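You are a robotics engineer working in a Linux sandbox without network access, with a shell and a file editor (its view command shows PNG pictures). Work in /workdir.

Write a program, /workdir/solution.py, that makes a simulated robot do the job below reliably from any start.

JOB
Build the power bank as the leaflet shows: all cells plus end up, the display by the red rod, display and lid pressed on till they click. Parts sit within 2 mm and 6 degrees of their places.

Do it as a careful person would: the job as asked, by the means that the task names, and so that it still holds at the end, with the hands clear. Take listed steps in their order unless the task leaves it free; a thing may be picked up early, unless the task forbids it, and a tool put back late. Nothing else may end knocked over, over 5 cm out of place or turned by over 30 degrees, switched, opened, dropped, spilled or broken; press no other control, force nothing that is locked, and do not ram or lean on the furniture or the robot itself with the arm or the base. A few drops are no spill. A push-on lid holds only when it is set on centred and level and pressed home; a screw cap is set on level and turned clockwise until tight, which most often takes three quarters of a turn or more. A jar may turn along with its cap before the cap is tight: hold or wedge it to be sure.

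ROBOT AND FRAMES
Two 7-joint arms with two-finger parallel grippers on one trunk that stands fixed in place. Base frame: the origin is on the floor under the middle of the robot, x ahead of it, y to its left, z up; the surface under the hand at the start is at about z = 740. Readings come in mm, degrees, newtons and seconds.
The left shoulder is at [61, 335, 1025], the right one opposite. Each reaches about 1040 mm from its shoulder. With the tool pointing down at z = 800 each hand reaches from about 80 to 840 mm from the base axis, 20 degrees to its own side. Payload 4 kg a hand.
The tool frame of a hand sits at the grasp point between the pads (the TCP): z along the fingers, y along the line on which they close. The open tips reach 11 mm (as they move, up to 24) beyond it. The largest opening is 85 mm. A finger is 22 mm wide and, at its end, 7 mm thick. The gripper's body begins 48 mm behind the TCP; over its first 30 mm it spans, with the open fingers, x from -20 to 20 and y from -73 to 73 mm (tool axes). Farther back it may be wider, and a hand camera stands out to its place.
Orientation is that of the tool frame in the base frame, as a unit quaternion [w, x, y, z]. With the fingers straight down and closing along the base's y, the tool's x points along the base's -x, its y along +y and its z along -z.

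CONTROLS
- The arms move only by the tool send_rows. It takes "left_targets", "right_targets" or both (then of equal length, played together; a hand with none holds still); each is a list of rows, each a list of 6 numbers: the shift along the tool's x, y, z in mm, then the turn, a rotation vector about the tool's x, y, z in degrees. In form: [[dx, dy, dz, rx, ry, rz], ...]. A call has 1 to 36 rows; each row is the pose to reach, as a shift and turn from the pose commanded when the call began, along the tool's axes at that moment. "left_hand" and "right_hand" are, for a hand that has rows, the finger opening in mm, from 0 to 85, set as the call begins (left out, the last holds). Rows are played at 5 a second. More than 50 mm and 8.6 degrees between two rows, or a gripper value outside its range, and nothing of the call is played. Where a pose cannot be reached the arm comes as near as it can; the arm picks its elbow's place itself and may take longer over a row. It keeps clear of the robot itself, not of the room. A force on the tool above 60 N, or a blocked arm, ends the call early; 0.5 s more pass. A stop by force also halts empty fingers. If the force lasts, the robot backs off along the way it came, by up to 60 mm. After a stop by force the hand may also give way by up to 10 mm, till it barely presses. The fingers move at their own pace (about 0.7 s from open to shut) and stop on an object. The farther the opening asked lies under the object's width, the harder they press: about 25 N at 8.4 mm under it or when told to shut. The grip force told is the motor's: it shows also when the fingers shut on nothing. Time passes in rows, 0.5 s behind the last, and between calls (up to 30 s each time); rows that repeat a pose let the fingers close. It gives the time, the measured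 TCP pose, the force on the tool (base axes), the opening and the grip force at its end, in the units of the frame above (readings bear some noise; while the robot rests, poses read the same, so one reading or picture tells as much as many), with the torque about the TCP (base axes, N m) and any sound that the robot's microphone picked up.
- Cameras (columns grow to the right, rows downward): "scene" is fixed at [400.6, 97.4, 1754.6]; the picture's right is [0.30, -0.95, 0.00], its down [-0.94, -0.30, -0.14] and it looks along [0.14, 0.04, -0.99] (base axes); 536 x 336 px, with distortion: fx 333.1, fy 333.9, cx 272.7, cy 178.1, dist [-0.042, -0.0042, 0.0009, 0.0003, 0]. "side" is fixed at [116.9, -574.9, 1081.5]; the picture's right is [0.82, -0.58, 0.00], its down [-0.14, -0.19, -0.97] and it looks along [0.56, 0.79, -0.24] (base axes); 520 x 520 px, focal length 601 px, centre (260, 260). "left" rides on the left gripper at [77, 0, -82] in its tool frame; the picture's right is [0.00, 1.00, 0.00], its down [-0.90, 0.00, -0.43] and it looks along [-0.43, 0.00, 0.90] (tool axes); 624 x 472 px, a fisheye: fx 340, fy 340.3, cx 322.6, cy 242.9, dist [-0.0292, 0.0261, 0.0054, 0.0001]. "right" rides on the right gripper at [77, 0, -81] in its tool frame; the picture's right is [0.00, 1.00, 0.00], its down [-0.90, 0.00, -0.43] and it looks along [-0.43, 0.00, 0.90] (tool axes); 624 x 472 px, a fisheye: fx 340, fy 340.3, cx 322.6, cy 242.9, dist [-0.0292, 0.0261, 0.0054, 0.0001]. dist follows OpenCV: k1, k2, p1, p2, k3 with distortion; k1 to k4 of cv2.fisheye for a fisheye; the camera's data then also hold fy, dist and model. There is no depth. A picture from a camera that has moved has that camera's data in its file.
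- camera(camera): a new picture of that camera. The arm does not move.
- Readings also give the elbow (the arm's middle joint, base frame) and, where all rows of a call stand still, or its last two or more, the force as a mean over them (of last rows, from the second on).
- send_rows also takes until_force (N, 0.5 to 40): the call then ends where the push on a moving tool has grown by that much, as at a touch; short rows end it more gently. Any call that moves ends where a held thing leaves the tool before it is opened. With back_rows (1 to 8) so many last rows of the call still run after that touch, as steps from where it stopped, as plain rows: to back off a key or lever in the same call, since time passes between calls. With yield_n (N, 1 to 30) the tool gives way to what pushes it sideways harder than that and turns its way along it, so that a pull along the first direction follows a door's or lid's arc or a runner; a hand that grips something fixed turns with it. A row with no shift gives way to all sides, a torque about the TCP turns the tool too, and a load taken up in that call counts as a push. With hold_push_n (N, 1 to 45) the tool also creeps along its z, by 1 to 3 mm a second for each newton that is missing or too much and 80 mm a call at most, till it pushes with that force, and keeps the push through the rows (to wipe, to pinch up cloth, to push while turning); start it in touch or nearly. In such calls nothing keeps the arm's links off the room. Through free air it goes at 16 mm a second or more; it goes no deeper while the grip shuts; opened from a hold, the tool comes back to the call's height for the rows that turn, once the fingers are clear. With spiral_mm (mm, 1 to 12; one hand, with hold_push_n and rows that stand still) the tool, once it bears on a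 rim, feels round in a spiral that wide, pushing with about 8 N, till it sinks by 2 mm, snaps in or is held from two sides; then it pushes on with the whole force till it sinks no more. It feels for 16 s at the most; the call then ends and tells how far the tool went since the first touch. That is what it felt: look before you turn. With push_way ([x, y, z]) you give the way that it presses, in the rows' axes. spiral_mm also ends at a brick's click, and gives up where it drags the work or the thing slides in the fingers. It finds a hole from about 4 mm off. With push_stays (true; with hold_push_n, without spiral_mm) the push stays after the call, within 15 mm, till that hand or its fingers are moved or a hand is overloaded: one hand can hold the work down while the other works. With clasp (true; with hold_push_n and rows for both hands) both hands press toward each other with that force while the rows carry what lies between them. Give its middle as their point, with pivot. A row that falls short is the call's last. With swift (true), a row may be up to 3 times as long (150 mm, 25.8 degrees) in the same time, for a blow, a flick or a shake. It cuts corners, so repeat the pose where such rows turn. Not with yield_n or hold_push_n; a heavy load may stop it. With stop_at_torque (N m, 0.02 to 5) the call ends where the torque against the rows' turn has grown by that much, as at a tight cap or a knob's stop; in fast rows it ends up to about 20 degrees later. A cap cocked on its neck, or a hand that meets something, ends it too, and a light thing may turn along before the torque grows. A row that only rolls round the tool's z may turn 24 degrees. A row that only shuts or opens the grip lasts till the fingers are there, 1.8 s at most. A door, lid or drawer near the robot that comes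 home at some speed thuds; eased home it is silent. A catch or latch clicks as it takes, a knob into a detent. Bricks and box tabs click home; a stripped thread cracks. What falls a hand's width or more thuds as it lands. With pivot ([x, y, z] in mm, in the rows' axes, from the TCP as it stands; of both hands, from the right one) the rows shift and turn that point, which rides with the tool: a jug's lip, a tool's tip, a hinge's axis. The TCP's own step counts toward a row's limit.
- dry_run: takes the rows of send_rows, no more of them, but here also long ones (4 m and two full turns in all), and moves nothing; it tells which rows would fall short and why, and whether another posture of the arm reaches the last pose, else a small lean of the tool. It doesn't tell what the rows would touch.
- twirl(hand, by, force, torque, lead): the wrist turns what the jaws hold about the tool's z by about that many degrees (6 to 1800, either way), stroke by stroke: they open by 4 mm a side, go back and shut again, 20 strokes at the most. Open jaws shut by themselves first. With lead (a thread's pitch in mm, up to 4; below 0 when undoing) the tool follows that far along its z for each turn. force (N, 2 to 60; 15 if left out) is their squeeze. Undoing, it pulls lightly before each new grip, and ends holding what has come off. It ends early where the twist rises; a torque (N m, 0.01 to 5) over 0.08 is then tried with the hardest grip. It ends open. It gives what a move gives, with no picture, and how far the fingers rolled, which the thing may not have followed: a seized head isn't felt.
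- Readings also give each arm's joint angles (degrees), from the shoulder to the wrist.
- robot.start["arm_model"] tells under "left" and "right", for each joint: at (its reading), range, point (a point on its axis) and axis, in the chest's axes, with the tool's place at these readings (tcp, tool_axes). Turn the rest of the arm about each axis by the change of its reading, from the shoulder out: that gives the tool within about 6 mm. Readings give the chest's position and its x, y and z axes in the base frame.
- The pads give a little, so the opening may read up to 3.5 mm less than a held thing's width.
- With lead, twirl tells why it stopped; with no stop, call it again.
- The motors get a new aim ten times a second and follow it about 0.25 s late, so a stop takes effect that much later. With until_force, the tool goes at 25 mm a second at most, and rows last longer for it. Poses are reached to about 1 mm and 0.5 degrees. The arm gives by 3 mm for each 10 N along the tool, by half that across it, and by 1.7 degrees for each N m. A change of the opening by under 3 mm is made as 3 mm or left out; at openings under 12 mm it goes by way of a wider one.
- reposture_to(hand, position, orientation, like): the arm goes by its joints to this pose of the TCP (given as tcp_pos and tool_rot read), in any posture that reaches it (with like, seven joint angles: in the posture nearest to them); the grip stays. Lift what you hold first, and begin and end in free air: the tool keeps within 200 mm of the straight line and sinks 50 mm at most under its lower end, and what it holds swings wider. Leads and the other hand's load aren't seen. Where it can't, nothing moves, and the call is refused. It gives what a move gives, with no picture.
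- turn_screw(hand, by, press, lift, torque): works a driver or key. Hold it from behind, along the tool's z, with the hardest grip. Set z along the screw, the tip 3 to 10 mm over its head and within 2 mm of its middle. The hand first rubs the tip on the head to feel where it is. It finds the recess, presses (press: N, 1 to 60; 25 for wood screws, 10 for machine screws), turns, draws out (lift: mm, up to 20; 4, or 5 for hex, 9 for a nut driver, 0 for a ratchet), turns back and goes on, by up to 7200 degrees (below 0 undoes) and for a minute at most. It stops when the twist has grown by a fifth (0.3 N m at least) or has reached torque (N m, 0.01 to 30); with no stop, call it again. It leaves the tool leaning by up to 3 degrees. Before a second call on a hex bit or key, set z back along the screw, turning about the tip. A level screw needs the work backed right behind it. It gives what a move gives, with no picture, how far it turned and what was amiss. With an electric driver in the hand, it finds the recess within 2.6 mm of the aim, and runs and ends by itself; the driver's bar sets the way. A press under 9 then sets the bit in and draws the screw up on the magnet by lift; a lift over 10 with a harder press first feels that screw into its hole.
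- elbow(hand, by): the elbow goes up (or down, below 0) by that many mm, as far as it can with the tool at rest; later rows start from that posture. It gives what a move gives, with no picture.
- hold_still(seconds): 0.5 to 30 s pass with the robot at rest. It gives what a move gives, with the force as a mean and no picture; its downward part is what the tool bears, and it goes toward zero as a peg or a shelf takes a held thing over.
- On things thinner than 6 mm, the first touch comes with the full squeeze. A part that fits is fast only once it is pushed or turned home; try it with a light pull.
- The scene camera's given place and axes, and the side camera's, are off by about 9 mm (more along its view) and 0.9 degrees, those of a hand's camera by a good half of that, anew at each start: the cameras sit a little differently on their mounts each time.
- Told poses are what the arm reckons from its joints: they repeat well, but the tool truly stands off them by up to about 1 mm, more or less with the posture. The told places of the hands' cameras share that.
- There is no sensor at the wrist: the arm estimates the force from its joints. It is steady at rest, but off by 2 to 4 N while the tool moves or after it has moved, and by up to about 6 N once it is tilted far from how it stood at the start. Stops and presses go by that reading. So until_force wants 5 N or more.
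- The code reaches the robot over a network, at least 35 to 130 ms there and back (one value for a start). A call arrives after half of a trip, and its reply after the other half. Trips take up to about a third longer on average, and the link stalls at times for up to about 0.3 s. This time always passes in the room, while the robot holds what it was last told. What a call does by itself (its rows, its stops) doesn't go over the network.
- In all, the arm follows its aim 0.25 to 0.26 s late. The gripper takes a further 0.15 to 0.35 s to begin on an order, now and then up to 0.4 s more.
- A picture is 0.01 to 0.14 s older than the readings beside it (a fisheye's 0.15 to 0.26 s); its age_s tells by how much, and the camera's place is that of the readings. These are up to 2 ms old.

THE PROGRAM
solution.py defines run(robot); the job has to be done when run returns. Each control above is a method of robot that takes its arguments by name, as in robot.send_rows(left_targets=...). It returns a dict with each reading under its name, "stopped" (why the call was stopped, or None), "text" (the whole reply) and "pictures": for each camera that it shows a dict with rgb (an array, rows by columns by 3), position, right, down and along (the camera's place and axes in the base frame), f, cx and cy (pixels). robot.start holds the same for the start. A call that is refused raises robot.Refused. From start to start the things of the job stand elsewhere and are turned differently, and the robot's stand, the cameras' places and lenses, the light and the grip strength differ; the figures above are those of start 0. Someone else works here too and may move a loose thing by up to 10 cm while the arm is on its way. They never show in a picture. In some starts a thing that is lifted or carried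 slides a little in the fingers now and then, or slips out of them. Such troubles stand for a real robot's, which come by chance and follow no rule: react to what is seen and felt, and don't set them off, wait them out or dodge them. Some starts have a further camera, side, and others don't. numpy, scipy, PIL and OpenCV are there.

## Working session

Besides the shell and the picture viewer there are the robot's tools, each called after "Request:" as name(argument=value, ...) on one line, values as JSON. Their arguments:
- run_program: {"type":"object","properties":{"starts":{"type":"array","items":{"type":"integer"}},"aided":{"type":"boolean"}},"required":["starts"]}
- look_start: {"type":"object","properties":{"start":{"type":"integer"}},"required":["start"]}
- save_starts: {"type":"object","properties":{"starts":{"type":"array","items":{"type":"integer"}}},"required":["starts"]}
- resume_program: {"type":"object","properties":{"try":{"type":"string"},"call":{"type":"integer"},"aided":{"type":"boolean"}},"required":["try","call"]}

Start 0 reads:
clock: 0.0
left_tcp_pos: [440.3, 133.8, 1077.5]
left_tool_rot: [0.0, -0.001, 1.0, 0.0]
left_wrist_force: [0.0, 0.0, 0.0]
left_torque: [0.0, 0.0, 0.0]
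left_opening: 85.3
left_grip_force: 0.0
left_joint angles: [9.1, 18.0, -25.5, 81.0, 7.7, 82.8, 145.5]
left_elbow: [187.1, 316.2, 1426.0]
right_tcp_pos: [506.4, -197.4, 1003.8]
right_tool_rot: [0.0, 0.0, 1.0, 0.0]
right_wrist_force: [0.0, 0.0, 0.0]
right_torque: [0.0, 0.0, 0.0]
right_opening: 85.3
right_grip_force: 0.1
right_joint angles: [-14.0, 31.6, -50.2, 83.5, 24.5, 76.2, 142.2]
right_elbow: [268.0, -390.1, 1386.0]
chest position: [0.0, 0.3, 1024.8]
chest axes: [[1.0, 0.0, 0.0], [0.0, 1.0, 0.0], [0.0, 0.0, 1.0]]
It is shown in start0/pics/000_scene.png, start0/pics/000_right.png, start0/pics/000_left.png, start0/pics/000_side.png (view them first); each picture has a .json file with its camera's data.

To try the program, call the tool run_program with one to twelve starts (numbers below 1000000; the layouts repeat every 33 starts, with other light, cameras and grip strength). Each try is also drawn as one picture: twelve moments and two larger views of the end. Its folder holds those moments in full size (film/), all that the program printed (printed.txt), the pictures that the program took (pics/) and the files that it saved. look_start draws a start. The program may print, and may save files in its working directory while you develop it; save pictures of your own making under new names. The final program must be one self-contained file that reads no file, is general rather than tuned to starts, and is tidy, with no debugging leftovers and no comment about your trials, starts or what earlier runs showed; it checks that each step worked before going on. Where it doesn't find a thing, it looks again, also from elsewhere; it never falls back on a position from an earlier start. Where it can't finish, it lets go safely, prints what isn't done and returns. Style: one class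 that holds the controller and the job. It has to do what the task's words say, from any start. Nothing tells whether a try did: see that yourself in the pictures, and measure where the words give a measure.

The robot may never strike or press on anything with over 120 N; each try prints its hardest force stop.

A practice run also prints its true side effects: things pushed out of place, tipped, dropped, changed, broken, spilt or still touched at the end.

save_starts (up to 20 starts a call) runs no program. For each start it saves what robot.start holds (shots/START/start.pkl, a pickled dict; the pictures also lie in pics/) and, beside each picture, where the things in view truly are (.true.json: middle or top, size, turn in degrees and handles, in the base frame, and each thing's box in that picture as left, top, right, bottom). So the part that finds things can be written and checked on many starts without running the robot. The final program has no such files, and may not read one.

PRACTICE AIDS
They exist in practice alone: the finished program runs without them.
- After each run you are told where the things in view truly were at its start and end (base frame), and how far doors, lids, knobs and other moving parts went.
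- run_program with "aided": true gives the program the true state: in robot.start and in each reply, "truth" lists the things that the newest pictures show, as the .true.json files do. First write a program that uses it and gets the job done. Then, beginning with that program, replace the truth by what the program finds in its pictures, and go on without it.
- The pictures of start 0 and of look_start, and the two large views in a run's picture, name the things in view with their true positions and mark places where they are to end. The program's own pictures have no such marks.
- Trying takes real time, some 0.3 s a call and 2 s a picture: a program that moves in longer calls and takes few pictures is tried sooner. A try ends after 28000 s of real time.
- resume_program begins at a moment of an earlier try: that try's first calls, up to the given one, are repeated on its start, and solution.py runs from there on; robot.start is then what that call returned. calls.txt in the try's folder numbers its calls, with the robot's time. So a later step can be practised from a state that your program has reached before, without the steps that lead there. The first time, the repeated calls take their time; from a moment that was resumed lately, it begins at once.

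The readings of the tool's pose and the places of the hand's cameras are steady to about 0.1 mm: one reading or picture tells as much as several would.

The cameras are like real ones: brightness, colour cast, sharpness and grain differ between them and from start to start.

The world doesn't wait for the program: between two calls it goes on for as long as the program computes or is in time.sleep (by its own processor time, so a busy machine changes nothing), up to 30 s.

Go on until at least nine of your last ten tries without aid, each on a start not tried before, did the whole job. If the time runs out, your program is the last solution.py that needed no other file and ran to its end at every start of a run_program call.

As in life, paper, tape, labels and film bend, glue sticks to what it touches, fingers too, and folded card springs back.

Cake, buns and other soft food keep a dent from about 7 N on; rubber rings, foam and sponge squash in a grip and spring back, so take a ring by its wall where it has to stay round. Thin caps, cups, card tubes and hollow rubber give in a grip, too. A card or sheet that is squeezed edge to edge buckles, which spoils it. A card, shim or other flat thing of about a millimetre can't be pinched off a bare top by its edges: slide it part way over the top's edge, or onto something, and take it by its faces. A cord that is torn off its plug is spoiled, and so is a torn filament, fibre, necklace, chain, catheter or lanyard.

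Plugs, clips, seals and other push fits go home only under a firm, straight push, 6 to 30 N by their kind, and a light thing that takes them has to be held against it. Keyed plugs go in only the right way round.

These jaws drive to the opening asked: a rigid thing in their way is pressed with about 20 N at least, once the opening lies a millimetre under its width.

```bash
cd /workdir; ls -laR . | head -50; nproc; free -g; python3 -c "import cv2, scipy, numpy; print(cv2.__version__, scipy.__version__, numpy.__version__)"
```

```text
.:
total 16
drwxr-xr-x  4 agent agent 4096 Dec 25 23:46 .
drwxr-xr-x 22 root  root  4096 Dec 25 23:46 ..
drwxr-xr-x  2 agent agent 4096 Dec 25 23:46 pics
drwxr-xr-x  3 agent agent 4096 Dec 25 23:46 start0

./pics:
total 8
drwxr-xr-x 2 agent agent 4096 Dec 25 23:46 .
drwxr-xr-x 4 agent agent 4096 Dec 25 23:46 ..

./start0:
total 12
drwxr-xr-x 3 agent agent 4096 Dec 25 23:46 .
drwxr-xr-x 4 agent agent 4096 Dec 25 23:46 ..
drwxr-xr-x 2 agent agent 4096 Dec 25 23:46 pics

./start0/pics:
total 1608
drwxr-xr-x 2 agent agent   4096 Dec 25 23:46 .
drwxr-xr-x 3 agent agent   4096 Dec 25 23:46 ..
-rw-r--r-- 1 agent agent    266 Jan  1  1970 000_left.json
-rw-r--r-- 1 agent agent 373168 Jan  1  1970 000_left.png
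-rw-r--r-- 1 agent agent    267 Jan  1  1970 000_right.json
-rw-r--r-- 1 agent agent 454106 Jan  1  1970 000_right.png
-rw-r--r-- 1 agent agent    272 Jan  1  1970 000_scene.json
-rw-r--r-- 1 agent agent 315588 Jan  1  1970 000_scene.png
-rw-r--r-- 1 agent agent    196 Jan  1  1970 000_side.json
-rw-r--r-- 1 agent agent 468074 Jan  1  1970 000_side.png
2
               total        used        free      shared  buff/cache   available
Mem:               3           0           3           0           0           3
Swap:              0           0           0
4.12.0 1.16.1 2.3.5
```

View /workdir/start0/pics/000_scene.png

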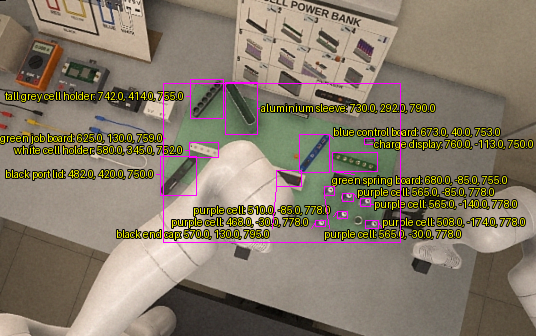

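View /workdir/start0/pics/000_right.png

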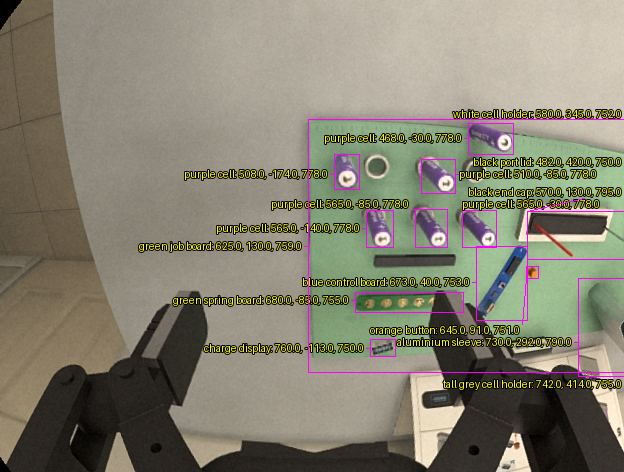

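View /workdir/start0/pics/000_left.png

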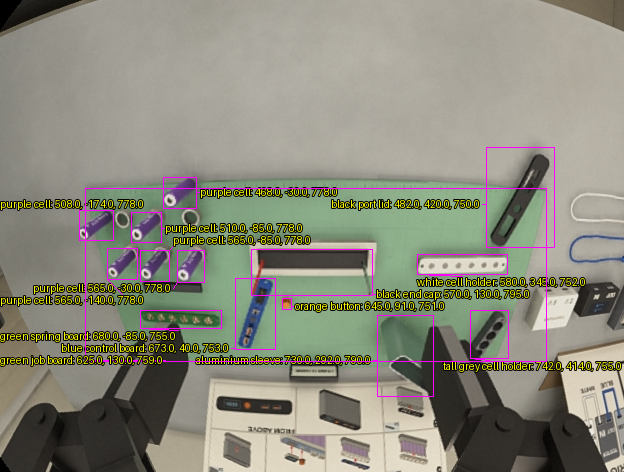

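View /workdir/start0/pics/000_side.png

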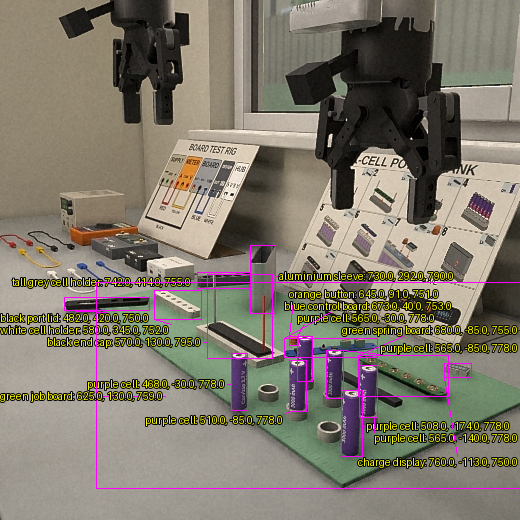

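Request:
save_starts(starts=[0,1,2,3,4,5,6,7,8,9,10,11])

```text
shots/0: start.pkl, pics/000_scene.true.json, pics/000_right.true.json, pics/000_left.true.json, pics/000_side.true.json
shots/1: start.pkl, pics/000_scene.true.json, pics/000_right.true.json, pics/000_left.true.json, pics/000_side.true.json
shots/2: start.pkl, pics/000_scene.true.json, pics/000_right.true.json, pics/000_left.true.json, pics/000_side.true.json
shots/3: start.pkl, pics/000_scene.true.json, pics/000_right.true.json, pics/000_left.true.json, pics/000_side.true.json
shots/4: start.pkl, pics/000_scene.true.json, pics/000_right.true.json, pics/000_left.true.json, pics/000_side.true.json
shots/5: start.pkl, pics/000_scene.true.json, pics/000_right.true.json, pics/000_left.true.json, pics/000_side.true.json
shots/6: start.pkl, pics/000_scene.true.json, pics/000_right.true.json, pics/000_left.true.json, pics/000_side.true.json
shots/7: start.pkl, pics/000_scene.true.json, pics/000_right.true.json, pics/000_left.true.json, pics/000_side.true.json
shots/8: start.pkl, pics/000_scene.true.json, pics/000_right.true.json, pics/000_left.true.json, pics/000_side.true.json
shots/9: start.pkl, pics/000_scene.true.json, pics/000_right.true.json, pics/000_left.true.json, pics/000_side.true.json
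shots/10: start.pkl, pics/000_scene.true.json, pics/000_right.true.json, pics/000_left.true.json, pics/000_side.true.json
shots/11: start.pkl, pics/000_scene.true.json, pics/000_right.true.json, pics/000_left.true.json, pics/000_side.true.json
```

```bash
cd /workdir; cat start0/pics/*.json; ls -R shots | head -40
```

```text
{"position": [363.5, 134.8, 1159.2], "right": [-0.0032, 1.0, 0.001], "down": [0.9023, 0.0024, 0.431], "along": [0.431, 0.0024, -0.9023], "f": 340.0, "cx": 322.6, "cy": 242.9, "fy": 340.3, "dist": [-0.0292, 0.0261, 0.0054, 0.0001], "model": "fisheye", "age_s": 0.179}{"position": [429.6, -197.6, 1085.1], "right": [-0.0007, 1.0, 0.0014], "down": [0.9021, 0.0, 0.4314], "along": [0.4314, 0.0016, -0.9021], "f": 340.0, "cx": 322.6, "cy": 242.9, "fy": 340.3, "dist": [-0.0292, 0.0261, 0.0054, 0.0001], "model": "fisheye", "age_s": 0.184}{"position": [400.6, 97.4, 1754.6], "right": [0.299, -0.9543, 0.0], "down": [-0.9445, -0.2959, -0.1426], "along": [0.1361, 0.0426, -0.9898], "f": 333.1, "cx": 272.7, "cy": 178.1, "fy": 333.9, "dist": [-0.042, -0.0042, 0.0009, 0.0003, 0], "model": "radial", "age_s": 0.028}{"position": [116.9, -574.9, 1081.5], "right": [0.8179, -0.5754, 0.0], "down": [-0.136, -0.1932, -0.9717], "along": [0.5591, 0.7947, -0.2363], "f": 601.1, "cx": 260.0, "cy": 260.0, "age_s": 0.036}shots:
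0
1
10
11
2
3
4
5
6
7
8
9

shots/0:
pics
start.pkl

shots/0/pics:
000_left.json
000_left.png
000_left.true.json
000_right.json
000_right.png
000_right.true.json
000_scene.json
000_scene.png
000_scene.true.json
000_side.json
000_side.png
000_side.true.json

shots/1:
pics
start.pkl

shots/1/pics:
000_left.json
000_left.png
000_left.true.json
```

```bash
cd /workdir; cat shots/0/pics/000_left.true.json; echo; python3 -c "
import pickle
s=pickle.load(open('shots/0/start.pkl','rb'))
for k,v in s.items():
    if k=='pictures':
        for c,p in v.items(): print(c,{a:(b if a!='rgb' else b.shape) for a,b in p.items()})
    else: print(k,v)
"
```

```text
{"time_s": 0.0, "things": [{"name": "green spring board", "centre": [680.0, -85.0, 755.0], "size": [140.0, 22.0, 5.0], "yaw": -90.0, "tilt": 0, "foot_top_z": [753.0, 758.0], "box": [140, 310, 221, 328]}, {"name": "tall grey cell holder", "centre": [742.0, 414.0, 755.0], "size": [141.0, 24.0, 18.0], "yaw": 160.0, "tilt": 0, "foot_top_z": [746.0, 764.0], "box": [470, 310, 508, 358]}, {"name": "purple cell", "centre": [468.0, -30.0, 778.0], "size": [18.0, 18.0, 65.0], "yaw": 18.0, "tilt": 0, "foot_top_z": [746.0, 811.0], "box": [163, 177, 196, 208]}, {"name": "purple cell", "centre": [510.0, -85.0, 778.0], "size": [18.0, 18.0, 65.0], "yaw": -90.0, "tilt": 0, "foot_top_z": [746.0, 811.0], "box": [131, 212, 161, 242]}, {"name": "purple cell", "centre": [508.0, -174.0, 778.0], "size": [18.0, 18.0, 65.0], "yaw": -111.0, "tilt": 0, "foot_top_z": [746.0, 811.0], "box": [79, 210, 113, 240]}, {"name": "purple cell", "centre": [565.0, -30.0, 778.0], "size": [18.0, 18.0, 65.0], "yaw": -90.0, "tilt": 0, "foot_top_z": [746.0, 811.0], "box": [177, 250, 204, 282]}, {"name": "purple cell", "centre": [565.0, -85.0, 778.0], "size": [18.0, 18.0, 65.0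], "yaw": -90.0, "tilt": 0, "foot_top_z": [746.0, 811.0], "box": [140, 250, 169, 281]}, {"name": "purple cell", "centre": [565.0, -140.0, 778.0], "size": [18.0, 18.0, 65.0], "yaw": -90.0, "tilt": 0, "foot_top_z": [746.0, 811.0], "box": [107, 248, 137, 279]}, {"name": "white cell holder", "centre": [580.0, 345.0, 752.0], "size": [141.0, 24.0, 12.0], "yaw": -90.0, "tilt": 0, "foot_top_z": [746.0, 758.0], "box": [417, 254, 507, 274]}, {"name": "blue control board", "centre": [673.0, 40.0, 753.0], "size": [140.0, 22.0, 13.0], "yaw": 159.0, "tilt": 0, "foot_top_z": [746.0, 759.0], "box": [235, 278, 275, 349]}, {"name": "orange button", "centre": [645.0, 91.0, 751.0], "size": [15.0, 15.0, 11.0], "yaw": 166.0, "tilt": 0, "foot_top_z": [746.0, 757.0], "box": [282, 298, 291, 309]}, {"name": "aluminium sleeve", "centre": [730.0, 292.0, 790.0], "size": [146.0, 29.0, 88.0], "yaw": -133.0, "tilt": 0, "foot_top_z": [746.0, 834.0], "box": [377, 315, 433, 396]}, {"name": "charge display", "centre": [760.0, -113.0, 750.0], "size": [30.0, 16.0, 8.0], "yaw": 109.0, "tilt": 0, "foot_top_z": [746.0, 754.0]}, {"name": "black port lid", "centre": [482.0, 420.0, 750.0], "size": [146.0, 29.0, 9.0], "yaw": -23.0, "tilt": 0, "foot_top_z": [746.0, 755.0], "box": [486, 147, 554, 247]}, {"name": "black end cap", "centre": [570.0, 130.0, 795.0], "size": [146.0, 29.0, 92.0], "yaw": -90.0, "tilt": 0, "foot_top_z": [749.0, 841.0], "box": [251, 249, 372, 295]}, {"name": "green job board", "centre": [625.0, 130.0, 759.0], "size": [680.0, 320.0, 38.0], "yaw": -90.0, "tilt": 0, "foot_top_z": [740.0, 778.0], "box": [85, 188, 546, 361]}]}
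stopped None
text clock: 0.0
left_tcp_pos: [440.3, 133.8, 1077.5]
left_tool_rot: [0.0, -0.001, 1.0, 0.0]
left_wrist_force: [0.0, 0.0, 0.0]
left_torque: [0.0, 0.0, 0.0]
left_opening: 85.3
left_grip_force: 0.0
left_joint angles: [9.1, 18.0, -25.5, 81.0, 7.7, 82.8, 145.5]
left_elbow: [187.1, 316.2, 1426.0]
right_tcp_pos: [506.4, -197.4, 1003.8]
right_tool_rot: [0.0, 0.0, 1.0, 0.0]
right_wrist_force: [0.0, 0.0, 0.0]
right_torque: [0.0, 0.0, 0.0]
right_opening: 85.3
right_grip_force: 0.1
right_joint angles: [-14.0, 31.6, -50.2, 83.5, 24.5, 76.2, 142.2]
right_elbow: [268.0, -390.1, 1386.0]
chest position: [0.0, 0.3, 1024.8]
chest axes: [[1.0, 0.0, 0.0], [0.0, 1.0, 0.0], [0.0, 0.0, 1.0]]
clock 0.0
left_tcp_pos [440.3, 133.8, 1077.5]
left_tool_rot [0.0, -0.001, 1.0, 0.0]
left_wrist_force [0.0, 0.0, 0.0]
left_torque [0.0, 0.0, 0.0]
left_opening 85.3
left_grip_force 0.0
left_joint angles [9.1, 18.0, -25.5, 81.0, 7.7, 82.8, 145.5]
left_elbow [187.1, 316.2, 1426.0]
right_tcp_pos [506.4, -197.4, 1003.8]
right_tool_rot [0.0, 0.0, 1.0, 0.0]
right_wrist_force [0.0, 0.0, 0.0]
right_torque [0.0, 0.0, 0.0]
right_opening 85.3
right_grip_force 0.1
right_joint angles [-14.0, 31.6, -50.2, 83.5, 24.5, 76.2, 142.2]
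right_elbow [268.0, -390.1, 1386.0]
chest position [0.0, 0.3, 1024.8]
chest axes [[1.0, 0.0, 0.0], [0.0, 1.0, 0.0], [0.0, 0.0, 1.0]]
scene {'position': array([ 400.6,   97.4, 1754.6]), 'right': array([ 0.299 , -0.9543,  0.    ]), 'down': array([-0.9445, -0.2959, -0.1426]), 'along': array([ 0.1361,  0.0426, -0.9898]), 'f': 333.1, 'cx': 272.7, 'cy': 178.1, 'fy': 333.9, 'dist': array([-0.042 , -0.0042,  0.0009,  0.0003,  0.    ]), 'model': 'radial', 'age_s': 0.028, 'rgb': (336, 536, 3)}
right {'position': array([ 429.6, -197.6, 1085.1]), 'right': array([-7.0e-04,  1.0e+00,  1.4e-03]), 'down': array([0.9021, 0.    , 0.4314]), 'along': array([ 0.4314,  0.0016, -0.9021]), 'f': 340.0, 'cx': 322.6, 'cy': 242.9, 'fy': 340.3, 'dist': array([-0.0292,  0.0261,  0.0054,  0.0001]), 'model': 'fisheye', 'age_s': 0.184, 'rgb': (472, 624, 3)}
left {'position': array([ 363.5,  134.8, 1159.2]), 'right': array([-0.0032,  1.    ,  0.001 ]), 'down': array([0.9023, 0.0024, 0.431 ]), 'along': array([ 0.431 ,  0.0024, -0.9023]), 'f': 340.0, 'cx': 322.6, 'cy': 242.9, 'fy': 340.3, 'dist': array([-0.0292,  0.0261,  0.0054,  0.0001]), 'model': 'fisheye', 'age_s': 0.179, 'rgb': (472, 624, 3)}
side {'position': array([ 116.9, -574.9, 1081.5]), 'right': array([ 0.8179, -0.5754,  0.    ]), 'down': array([-0.136 , -0.1932, -0.9717]), 'along': array([ 0.5591,  0.7947, -0.2363]), 'f': 601.1, 'cx': 260.0, 'cy': 260.0, 'age_s': 0.036, 'rgb': (520, 520, 3)}
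arm_model {'left': {'at': [9.09, 17.99, -25.47, 80.96, 7.69, 82.76, 145.45], 'range': [[-175.0, 175.0], [-126.0, 126.0], [-175.0, 175.0], [2.0, 145.0], [-175.0, 175.0], [-117.0, 117.0], [-175.0, 175.0]], 'point': [[60.0, 330.0, -128.4], [60.9, 335.3, 0.0], [126.0, 331.3, 200.1], [186.7, 315.8, 401.0], [353.7, 193.6, 375.7], [440.3, 134.0, 362.3], [440.2, 133.8, 194.9]], 'axis': [[0.0, 0.0, -1.0], [0.158, 0.9874, 0.0], [0.3049, -0.0488, 0.9511], [0.5466, 0.8268, -0.1328], [0.8182, -0.561, -0.1258], [0.5655, 0.8247, 0.0], [0.0001, -0.0001, -1.0]], 'slides': [False, False, False, False, False, False, False], 'tcp': [440.2, 133.8, 52.8], 'tool_axes': [[-1.0, -0.0019, -0.0001], [-0.0019, 1.0, -0.0001], [0.0001, -0.0001, -1.0]]}, 'right': {'at': [-13.98, 31.64, -50.15, 83.54, 24.52, 76.2, 142.19], 'range': [[-175.0, 175.0], [-126.0, 126.0], [-175.0, 175.0], [2.0, 145.0], [-175.0, 175.0], [-117.0, 117.0], [-175.0, 175.0]], 'point': [[60.0, -330.0, -128.4], [58.7, -335.2, 0.0], [164.2, -368.1, 179.1], [268.3, -389.7, 360.8], [425.2, -260.7, 313.7], [506.4, -197.6, 288.5], [506.4, -197.4, 121.0]], 'axis': [[0.0, 0.0, 1.0], [0.2415, 0.9704, 0.0], [-0.509, 0.1267, -0.8514], [-0.4795, 0.7797, 0.4027], [-0.7675, -0.5951, 0.2382], [-0.6128, 0.7902, -0.0004], [-0.0006, 0.0001, 1.0]], 'slides': [False, False, False, False, False, False, False], 'tcp': [506.5, -197.4, -21.0], 'tool_axes': [[-1.0, 0.0003, -0.0006], [0.0003, 1.0, -0.0001], [0.0006, -0.0001, -1.0]]}}
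```

View /workdir/shots/0/pics/000_side.png

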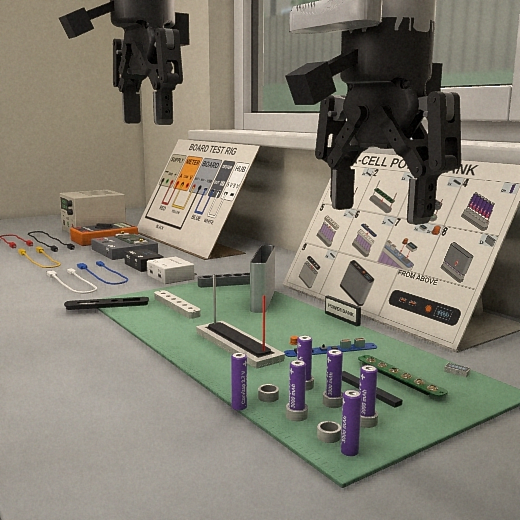

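```bash
cd /workdir; mkdir -p tools view; cat > tools/lay.py <<'E'
import json,glob,sys,pickle
def things(s):
    out=[]
    for f in sorted(glob.glob(f'/workdir/shots/{s}/pics/*.true.json')):
        for t in json.load(open(f))['things']:
            if not any(o['name']==t['name'] and o['centre']==t['centre'] for o in out): out.append(t)
    return sorted(out,key=lambda t:t['name'])
if __name__=='__main__':
  for s in sys.argv[1:]:
    st=pickle.load(open(f'/workdir/shots/{s}/start.pkl','rb'))
    print('==',s,list(st['pictures']),st['left_tcp_pos'],st['right_tcp_pos'],st['chest position'])
    for t in things(s): print('  ',t['name'],t['centre'],t['size'],t['yaw'],t['tilt'],t['foot_top_z'],{k:v for k,v in t.items() if k not in('name','centre','size','yaw','tilt','foot_top_z','box')} or '')
E
python3 tools/lay.py 1 2 3 4 5 6 7
python3 -c "
from PIL import Image
ims=[Image.open(f'shots/{s}/pics/000_scene.png') for s in range(12)]
print([i.size for i in ims])
W=max(i.size[0] for i in ims);H=max(i.size[1] for i in ims)
m=Image.new('RGB',(W*3,H*4))
for k,i in enumerate(ims): m.paste(i,((k%3)*W,(k//3)*H))
m.save('view/scenes.png')
"
```

```text
== 1 ['scene', 'right', 'left', 'side'] [520.7, 154.7, 1001.7] [506.3, -198.2, 1005.0] [0.0, 0.1, 1024.8]
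   aluminium sleeve [710.0, 345.0, 790.0] [146.0, 29.0, 88.0] -90.0 0 [746.0, 834.0] 
   black end cap [570.0, 130.0, 795.0] [146.0, 29.0, 92.0] -90.0 0 [749.0, 841.0] 
   black port lid [476.0, 350.0, 750.0] [146.0, 29.0, 9.0] 140.0 0 [746.0, 755.0] 
   blue control board [671.0, 162.0, 753.0] [140.0, 22.0, 13.0] 5.0 0 [746.0, 759.0] 
   charge display [770.0, -139.0, 750.0] [30.0, 16.0, 8.0] 42.0 0 [746.0, 754.0] 
   green job board [625.0, 130.0, 759.0] [680.0, 320.0, 38.0] -90.0 0 [740.0, 778.0] 
   green spring board [680.0, -85.0, 755.0] [140.0, 22.0, 5.0] -90.0 0 [753.0, 758.0] 
   orange button [703.0, 90.0, 751.0] [15.0, 15.0, 11.0] 136.0 0 [746.0, 757.0] 
   purple cell [478.0, -34.0, 778.0] [18.0, 18.0, 65.0] 93.0 0 [746.0, 811.0] 
   purple cell [485.0, -79.0, 778.0] [18.0, 18.0, 65.0] 47.0 0 [746.0, 811.0] 
   purple cell [532.0, -243.0, 749.0] [18.0, 18.0, 65.0] 1.0 90 [738.0, 760.0] 
   purple cell [565.0, -30.0, 778.0] [18.0, 18.0, 65.0] -90.0 0 [746.0, 811.0] 
   purple cell [565.0, -85.0, 778.0] [18.0, 18.0, 65.0] -90.0 0 [746.0, 811.0] 
   purple cell [565.0, -140.0, 778.0] [18.0, 18.0, 65.0] -90.0 0 [746.0, 811.0] 
   tall grey cell holder [654.0, 309.0, 755.0] [141.0, 24.0, 18.0] -79.0 0 [746.0, 764.0] 
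   white cell holder [580.0, 345.0, 752.0] [141.0, 24.0, 12.0] -90.0 0 [746.0, 758.0] 
== 2 ['scene', 'right', 'left', 'side'] [488.3, 238.7, 1013.0] [428.8, -166.9, 1091.5] [-0.2, -0.2, 1024.8]
   aluminium sleeve [769.0, 360.0, 790.0] [146.0, 29.0, 88.0] -84.0 0 [746.0, 834.0] 
   black end cap [570.0, 130.0, 795.0] [146.0, 29.0, 92.0] -90.0 0 [749.0, 841.0] 
   black port lid [517.0, 440.0, 750.0] [146.0, 29.0, 9.0] -76.0 0 [746.0, 755.0] 
   blue control board [682.0, 152.0, 753.0] [140.0, 22.0, 13.0] -134.0 0 [746.0, 759.0] 
   charge display [733.0, -115.0, 750.0] [30.0, 16.0, 8.0] -90.0 0 [746.0, 754.0] 
   green job board [625.0, 130.0, 759.0] [680.0, 320.0, 38.0] -90.0 0 [740.0, 778.0] 
   green spring board [680.0, -85.0, 755.0] [140.0, 22.0, 5.0] -90.0 0 [753.0, 758.0] 
   orange button [609.0, -230.0, 745.0] [15.0, 15.0, 11.0] -127.0 0 [740.0, 751.0] 
   purple cell [419.0, -6.0, 749.0] [18.0, 18.0, 65.0] 88.0 90 [736.0, 762.0] 
   purple cell [510.0, -85.0, 778.0] [18.0, 18.0, 65.0] -90.0 0 [746.0, 811.0] 
   purple cell [510.0, -140.0, 778.0] [18.0, 18.0, 65.0] -90.0 0 [746.0, 811.0] 
   purple cell [565.0, -30.0, 778.0] [18.0, 18.0, 65.0] -90.0 0 [746.0, 811.0] 
   purple cell [565.0, -85.0, 778.0] [18.0, 18.0, 65.0] -90.0 0 [746.0, 811.0] 
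   purple cell [565.0, -140.0, 778.0] [18.0, 18.0, 65.0] -90.0 0 [746.0, 811.0] 
   tall grey cell holder [634.0, 328.0, 755.0] [141.0, 24.0, 18.0] 94.0 0 [746.0, 764.0] 
   white cell holder [580.0, 345.0, 752.0] [141.0, 24.0, 12.0] -90.0 0 [746.0, 758.0] 
== 3 ['scene', 'right', 'left', 'side'] [444.6, 115.9, 1057.4] [478.9, -257.7, 1047.4] [0.0, -0.2, 1024.8]
   aluminium sleeve [698.0, 280.0, 790.0] [146.0, 29.0, 88.0] 106.0 0 [746.0, 834.0] 
   black end cap [570.0, 130.0, 795.0] [146.0, 29.0, 92.0] -90.0 0 [749.0, 841.0] 
   black port lid [493.0, 450.0, 750.0] [146.0, 29.0, 9.0] 130.0 0 [746.0, 755.0] 
   blue control board [623.0, -85.0, 760.0] [140.0, 22.0, 13.0] -90.0 0 [753.0, 766.0] 
   charge display [733.0, -115.0, 750.0] [30.0, 16.0, 8.0] -90.0 0 [746.0, 754.0] 
   green job board [625.0, 130.0, 759.0] [680.0, 320.0, 38.0] -90.0 0 [740.0, 778.0] 
   green spring board [680.0, -85.0, 755.0] [140.0, 22.0, 5.0] -90.0 0 [753.0, 758.0] 
   orange button [750.0, -192.0, 751.0] [15.0, 15.0, 11.0] 34.0 0 [746.0, 757.0] 
   purple cell [440.0, -71.0, 772.0] [18.0, 18.0, 65.0] 81.0 0 [740.0, 805.0] 
   purple cell [510.0, -85.0, 778.0] [18.0, 18.0, 65.0] -90.0 0 [746.0, 811.0] 
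   purple cell [510.0, -140.0, 778.0] [18.0, 18.0, 65.0] -90.0 0 [746.0, 811.0] 
   purple cell [568.0, -1.0, 778.0] [18.0, 18.0, 65.0] 71.0 0 [746.0, 811.0] 
   purple cell [565.0, -85.0, 778.0] [18.0, 18.0, 65.0] -90.0 0 [746.0, 811.0] 
   purple cell [565.0, -140.0, 778.0] [18.0, 18.0, 65.0] -90.0 0 [746.0, 811.0] 
   tall grey cell holder [640.0, 345.0, 755.0] [141.0, 24.0, 18.0] -90.0 0 [746.0, 764.0] 
   white cell holder [586.0, 433.0, 752.0] [141.0, 24.0, 12.0] 92.0 0 [746.0, 758.0] 
== 4 ['scene', 'right', 'left', 'side'] [479.6, 319.5, 1012.7] [525.1, -140.1, 1028.2] [-0.1, 0.1, 1024.8]
   aluminium sleeve [729.0, 430.0, 790.0] [146.0, 29.0, 88.0] 116.0 0 [746.0, 834.0] 
   black end cap [570.0, 230.0, 795.0] [146.0, 29.0, 92.0] -90.0 0 [749.0, 841.0] 
   black port lid [475.0, 510.0, 750.0] [146.0, 29.0, 9.0] -21.0 0 [746.0, 755.0] 
   blue control board [701.0, 195.0, 753.0] [140.0, 22.0, 13.0] 87.0 0 [746.0, 759.0] 
   charge display [733.0, -15.0, 750.0] [30.0, 16.0, 8.0] -90.0 0 [746.0, 754.0] 
   green job board [625.0, 230.0, 759.0] [680.0, 320.0, 38.0] -90.0 0 [740.0, 778.0] 
   green spring board [680.0, 15.0, 755.0] [140.0, 22.0, 5.0] -90.0 0 [753.0, 758.0] 
   orange button [640.0, 210.0, 751.0] [15.0, 15.0, 11.0] -103.0 0 [746.0, 757.0] 
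   purple cell [430.0, 61.0, 749.0] [18.0, 18.0, 65.0] 92.0 90 [736.0, 762.0] 
   purple cell [533.0, 32.0, 778.0] [18.0, 18.0, 65.0] -6.0 0 [746.0, 811.0] 
   purple cell [541.0, -93.0, 778.0] [18.0, 18.0, 65.0] -104.0 0 [746.0, 811.0] 
   purple cell [565.0, 70.0, 778.0] [18.0, 18.0, 65.0] -90.0 0 [746.0, 811.0] 
   purple cell [565.0, 15.0, 778.0] [18.0, 18.0, 65.0] -90.0 0 [746.0, 811.0] 
   purple cell [565.0, -40.0, 778.0] [18.0, 18.0, 65.0] -90.0 0 [746.0, 811.0] 
   tall grey cell holder [640.0, 445.0, 755.0] [141.0, 24.0, 18.0] -90.0 0 [746.0, 764.0] 
   white cell holder [580.0, 445.0, 752.0] [141.0, 24.0, 12.0] -90.0 0 [746.0, 758.0] 
== 5 ['scene', 'right', 'left', 'side'] [492.9, 228.6, 1030.9] [481.0, -254.0, 1071.8] [-0.1, 0.0, 1024.9]
   aluminium sleeve [736.0, 381.0, 790.0] [146.0, 29.0, 88.0] -96.0 0 [746.0, 834.0] 
   black end cap [620.0, 180.0, 795.0] [146.0, 29.0, 92.0] -90.0 0 [749.0, 841.0] 
   black port lid [526.0, 420.0, 750.0] [146.0, 29.0, 9.0] 105.0 0 [746.0, 755.0] 
   blue control board [703.0, -179.0, 751.0] [140.0, 22.0, 13.0] -42.0 5 [740.0, 762.0] 
   charge display [783.0, -65.0, 750.0] [30.0, 16.0, 8.0] -90.0 0 [746.0, 754.0] 
   green job board [675.0, 180.0, 759.0] [680.0, 320.0, 38.0] -90.0 0 [740.0, 778.0] 
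   green spring board [730.0, -35.0, 755.0] [140.0, 22.0, 5.0] -90.0 0 [753.0, 758.0] 
   orange button [739.0, 156.0, 751.0] [15.0, 15.0, 11.0] 5.0 0 [746.0, 757.0] 
   purple cell [505.0, 10.0, 772.0] [18.0, 18.0, 65.0] -25.0 0 [740.0, 805.0] 
   purple cell [560.0, -35.0, 778.0] [18.0, 18.0, 65.0] -90.0 0 [746.0, 811.0] 
   purple cell [581.0, -156.0, 778.0] [18.0, 18.0, 65.0] 157.0 0 [746.0, 811.0] 
   purple cell [615.0, 20.0, 778.0] [18.0, 18.0, 65.0] -90.0 0 [746.0, 811.0] 
   purple cell [615.0, -35.0, 778.0] [18.0, 18.0, 65.0] -90.0 0 [746.0, 811.0] 
   purple cell [615.0, -90.0, 778.0] [18.0, 18.0, 65.0] -90.0 0 [746.0, 811.0] 
   tall grey cell holder [690.0, 395.0, 755.0] [141.0, 24.0, 18.0] -90.0 0 [746.0, 764.0] 
   white cell holder [623.0, 449.0, 752.0] [141.0, 24.0, 12.0] 89.0 0 [746.0, 758.0] 
== 6 ['scene', 'right', 'left', 'side'] [493.6, 227.0, 1054.0] [426.6, -171.5, 1088.6] [-0.0, 0.0, 1024.7]
   aluminium sleeve [761.0, 391.0, 790.0] [146.0, 29.0, 88.0] 17.0 0 [746.0, 834.0] 
   black end cap [570.0, 130.0, 795.0] [146.0, 29.0, 92.0] -90.0 0 [749.0, 841.0] 
   black port lid [474.0, 354.0, 750.0] [146.0, 29.0, 9.0] 24.0 0 [746.0, 755.0] 
   blue control board [613.0, 38.0, 753.0] [140.0, 22.0, 13.0] 93.0 0 [746.0, 759.0] 
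   charge display [733.0, -115.0, 750.0] [30.0, 16.0, 8.0] -90.0 0 [746.0, 754.0] 
   green job board [625.0, 130.0, 759.0] [680.0, 320.0, 38.0] -90.0 0 [740.0, 778.0] 
   green spring board [680.0, -85.0, 755.0] [140.0, 22.0, 5.0] -90.0 0 [753.0, 758.0] 
   orange button [751.0, 99.0, 751.0] [15.0, 15.0, 11.0] 64.0 0 [746.0, 757.0] 
   purple cell [519.0, -9.0, 778.0] [18.0, 18.0, 65.0] 46.0 0 [746.0, 811.0] 
   purple cell [519.0, -119.0, 778.0] [18.0, 18.0, 65.0] -67.0 0 [746.0, 811.0] 
   purple cell [424.0, -201.0, 772.0] [18.0, 18.0, 65.0] 88.0 0 [740.0, 805.0] 
   purple cell [565.0, -30.0, 778.0] [18.0, 18.0, 65.0] -90.0 0 [746.0, 811.0] 
   purple cell [565.0, -85.0, 778.0] [18.0, 18.0, 65.0] -90.0 0 [746.0, 811.0] 
   purple cell [565.0, -140.0, 778.0] [18.0, 18.0, 65.0] -90.0 0 [746.0, 811.0] 
   tall grey cell holder [719.0, 274.0, 755.0] [141.0, 24.0, 18.0] 44.0 0 [746.0, 764.0] 
   white cell holder [580.0, 345.0, 752.0] [141.0, 24.0, 12.0] -90.0 0 [746.0, 758.0] 
== 7 ['scene', 'right', 'left', 'side'] [514.2, 175.1, 1034.8] [489.0, -236.5, 1058.0] [-0.0, 0.0, 1024.9]
   aluminium sleeve [679.0, 235.0, 790.0] [146.0, 29.0, 88.0] -1.0 0 [746.0, 834.0] 
   black end cap [620.0, 130.0, 795.0] [146.0, 29.0, 92.0] -90.0 0 [749.0, 841.0] 
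   black port lid [521.0, 404.0, 750.0] [146.0, 29.0, 9.0] 21.0 0 [746.0, 755.0] 
   blue control board [736.0, 76.0, 753.0] [140.0, 22.0, 13.0] 52.0 0 [746.0, 759.0] 
   charge display [813.0, -144.0, 750.0] [30.0, 16.0, 8.0] 5.0 0 [746.0, 754.0] 
   green job board [675.0, 130.0, 759.0] [680.0, 320.0, 38.0] -90.0 0 [740.0, 778.0] 
   green spring board [730.0, -85.0, 755.0] [140.0, 22.0, 5.0] -90.0 0 [753.0, 758.0] 
   orange button [676.0, -229.0, 745.0] [15.0, 15.0, 11.0] -138.0 0 [740.0, 751.0] 
   purple cell [576.0, 3.0, 778.0] [18.0, 18.0, 65.0] 99.0 0 [746.0, 811.0] 
   purple cell [560.0, -85.0, 778.0] [18.0, 18.0, 65.0] -90.0 0 [746.0, 811.0] 
   purple cell [560.0, -140.0, 778.0] [18.0, 18.0, 65.0] -90.0 0 [746.0, 811.0] 
   purple cell [615.0, -30.0, 778.0] [18.0, 18.0, 65.0] -90.0 0 [746.0, 811.0] 
   purple cell [615.0, -85.0, 778.0] [18.0, 18.0, 65.0] -90.0 0 [746.0, 811.0] 
   purple cell [615.0, -140.0, 778.0] [18.0, 18.0, 65.0] -90.0 0 [746.0, 811.0] 
   tall grey cell holder [690.0, 345.0, 755.0] [141.0, 24.0, 18.0] -90.0 0 [746.0, 764.0] 
   white cell holder [630.0, 345.0, 752.0] [141.0, 24.0, 12.0] -90.0 0 [746.0, 758.0] 
[(536, 336), (536, 336), (536, 336), (536, 336), (536, 336), (536, 336), (536, 336), (536, 336), (536, 336), (536, 336), (536, 336), (536, 336)]
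```

View /workdir/view/scenes.png

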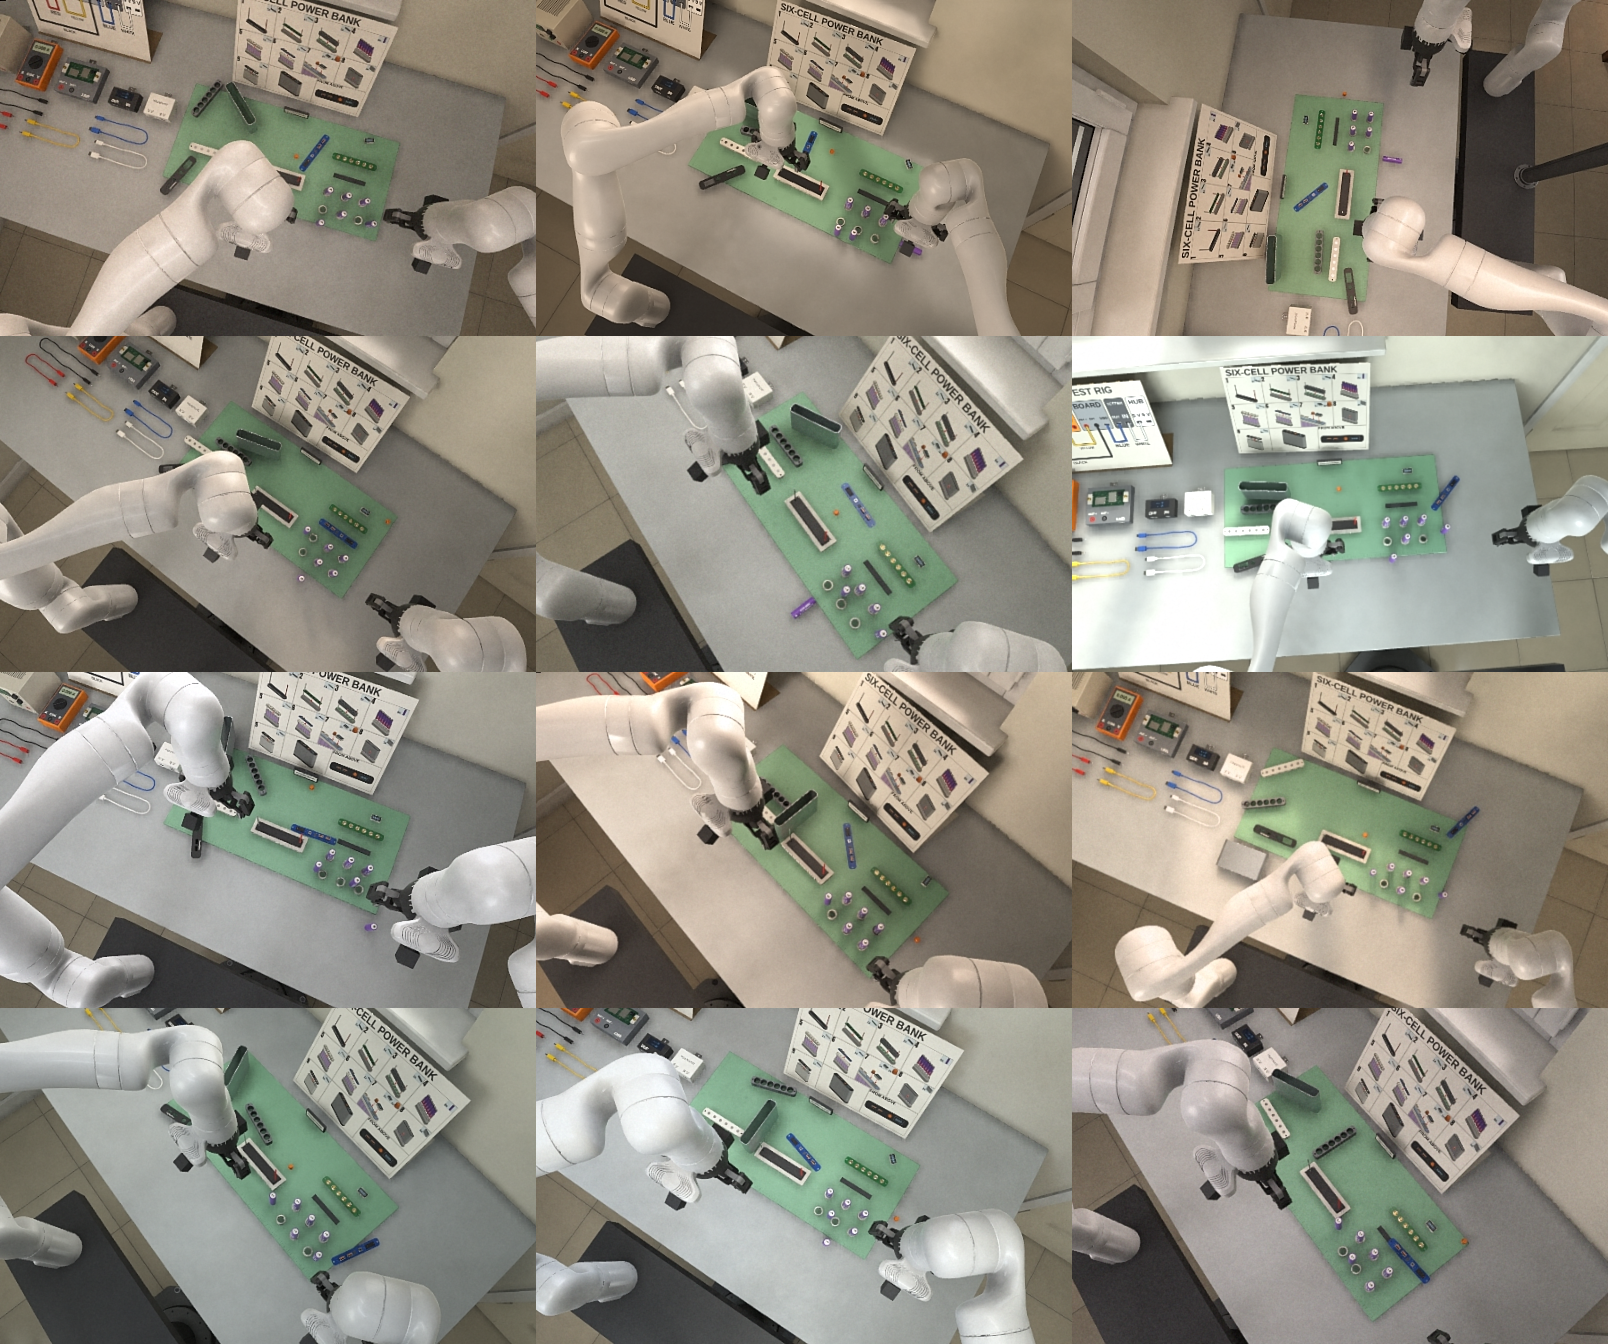

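Request:
save_starts(starts=[12,13,14,15,16,17,18,19,20,21,22,23,24,25,26,27,28,29,30,31])

```text
shots/12: start.pkl, pics/000_scene.true.json, pics/000_right.true.json, pics/000_left.true.json, pics/000_side.true.json
shots/13: start.pkl, pics/000_scene.true.json, pics/000_right.true.json, pics/000_left.true.json, pics/000_side.true.json
shots/14: start.pkl, pics/000_scene.true.json, pics/000_right.true.json, pics/000_left.true.json, pics/000_side.true.json
shots/15: start.pkl, pics/000_scene.true.json, pics/000_right.true.json, pics/000_left.true.json, pics/000_side.true.json
shots/16: start.pkl, pics/000_scene.true.json, pics/000_right.true.json, pics/000_left.true.json, pics/000_side.true.json
shots/17: start.pkl, pics/000_scene.true.json, pics/000_right.true.json, pics/000_left.true.json, pics/000_side.true.json
shots/18: start.pkl, pics/000_scene.true.json, pics/000_right.true.json, pics/000_left.true.json, pics/000_side.true.json
shots/19: start.pkl, pics/000_scene.true.json, pics/000_right.true.json, pics/000_left.true.json, pics/000_side.true.json
shots/20: start.pkl, pics/000_scene.true.json, pics/000_right.true.json, pics/000_left.true.json, pics/000_side.true.json
shots/21: start.pkl, pics/000_scene.true.json, pics/000_right.true.json, pics/000_left.true.json, pics/000_side.true.json
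shots/22: start.pkl, pics/000_scene.true.json, pics/000_right.true.json, pics/000_left.true.json, pics/000_side.true.json
shots/23: start.pkl, pics/000_scene.true.json, pics/000_right.true.json, pics/000_left.true.json, pics/000_side.true.json
shots/24: start.pkl, pics/000_scene.true.json, pics/000_right.true.json, pics/000_left.true.json, pics/000_side.true.json
shots/25: start.pkl, pics/000_scene.true.json, pics/000_right.true.json, pics/000_left.true.json, pics/000_side.true.json
shots/26: start.pkl, pics/000_scene.true.json, pics/000_right.true.json, pics/000_left.true.json, pics/000_side.true.json
shots/27: start.pkl, pics/000_scene.true.json, pics/000_right.true.json, pics/000_left.true.json, pics/000_side.true.json
shots/28: start.pkl, pics/000_scene.true.json, pics/000_right.true.json, pics/000_left.true.json, pics/000_side.true.json
shots/29: start.pkl, pics/000_scene.true.json, pics/000_right.true.json, pics/000_left.true.json, pics/000_side.true.json
shots/30: start.pkl, pics/000_scene.true.json, pics/000_right.true.json, pics/000_left.true.json, pics/000_side.true.json
shots/31: start.pkl, pics/000_scene.true.json, pics/000_right.true.json, pics/000_left.true.json, pics/000_side.true.json
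```

Request:
save_starts(starts=[32,33,34,66])

```text
shots/32: start.pkl, pics/000_scene.true.json, pics/000_right.true.json, pics/000_left.true.json, pics/000_side.true.json
shots/33: start.pkl, pics/000_scene.true.json, pics/000_right.true.json, pics/000_left.true.json, pics/000_side.true.json
shots/34: start.pkl, pics/000_scene.true.json, pics/000_right.true.json, pics/000_left.true.json, pics/000_side.true.json
shots/66: start.pkl, pics/000_scene.true.json, pics/000_right.true.json, pics/000_left.true.json, pics/000_side.true.json
```

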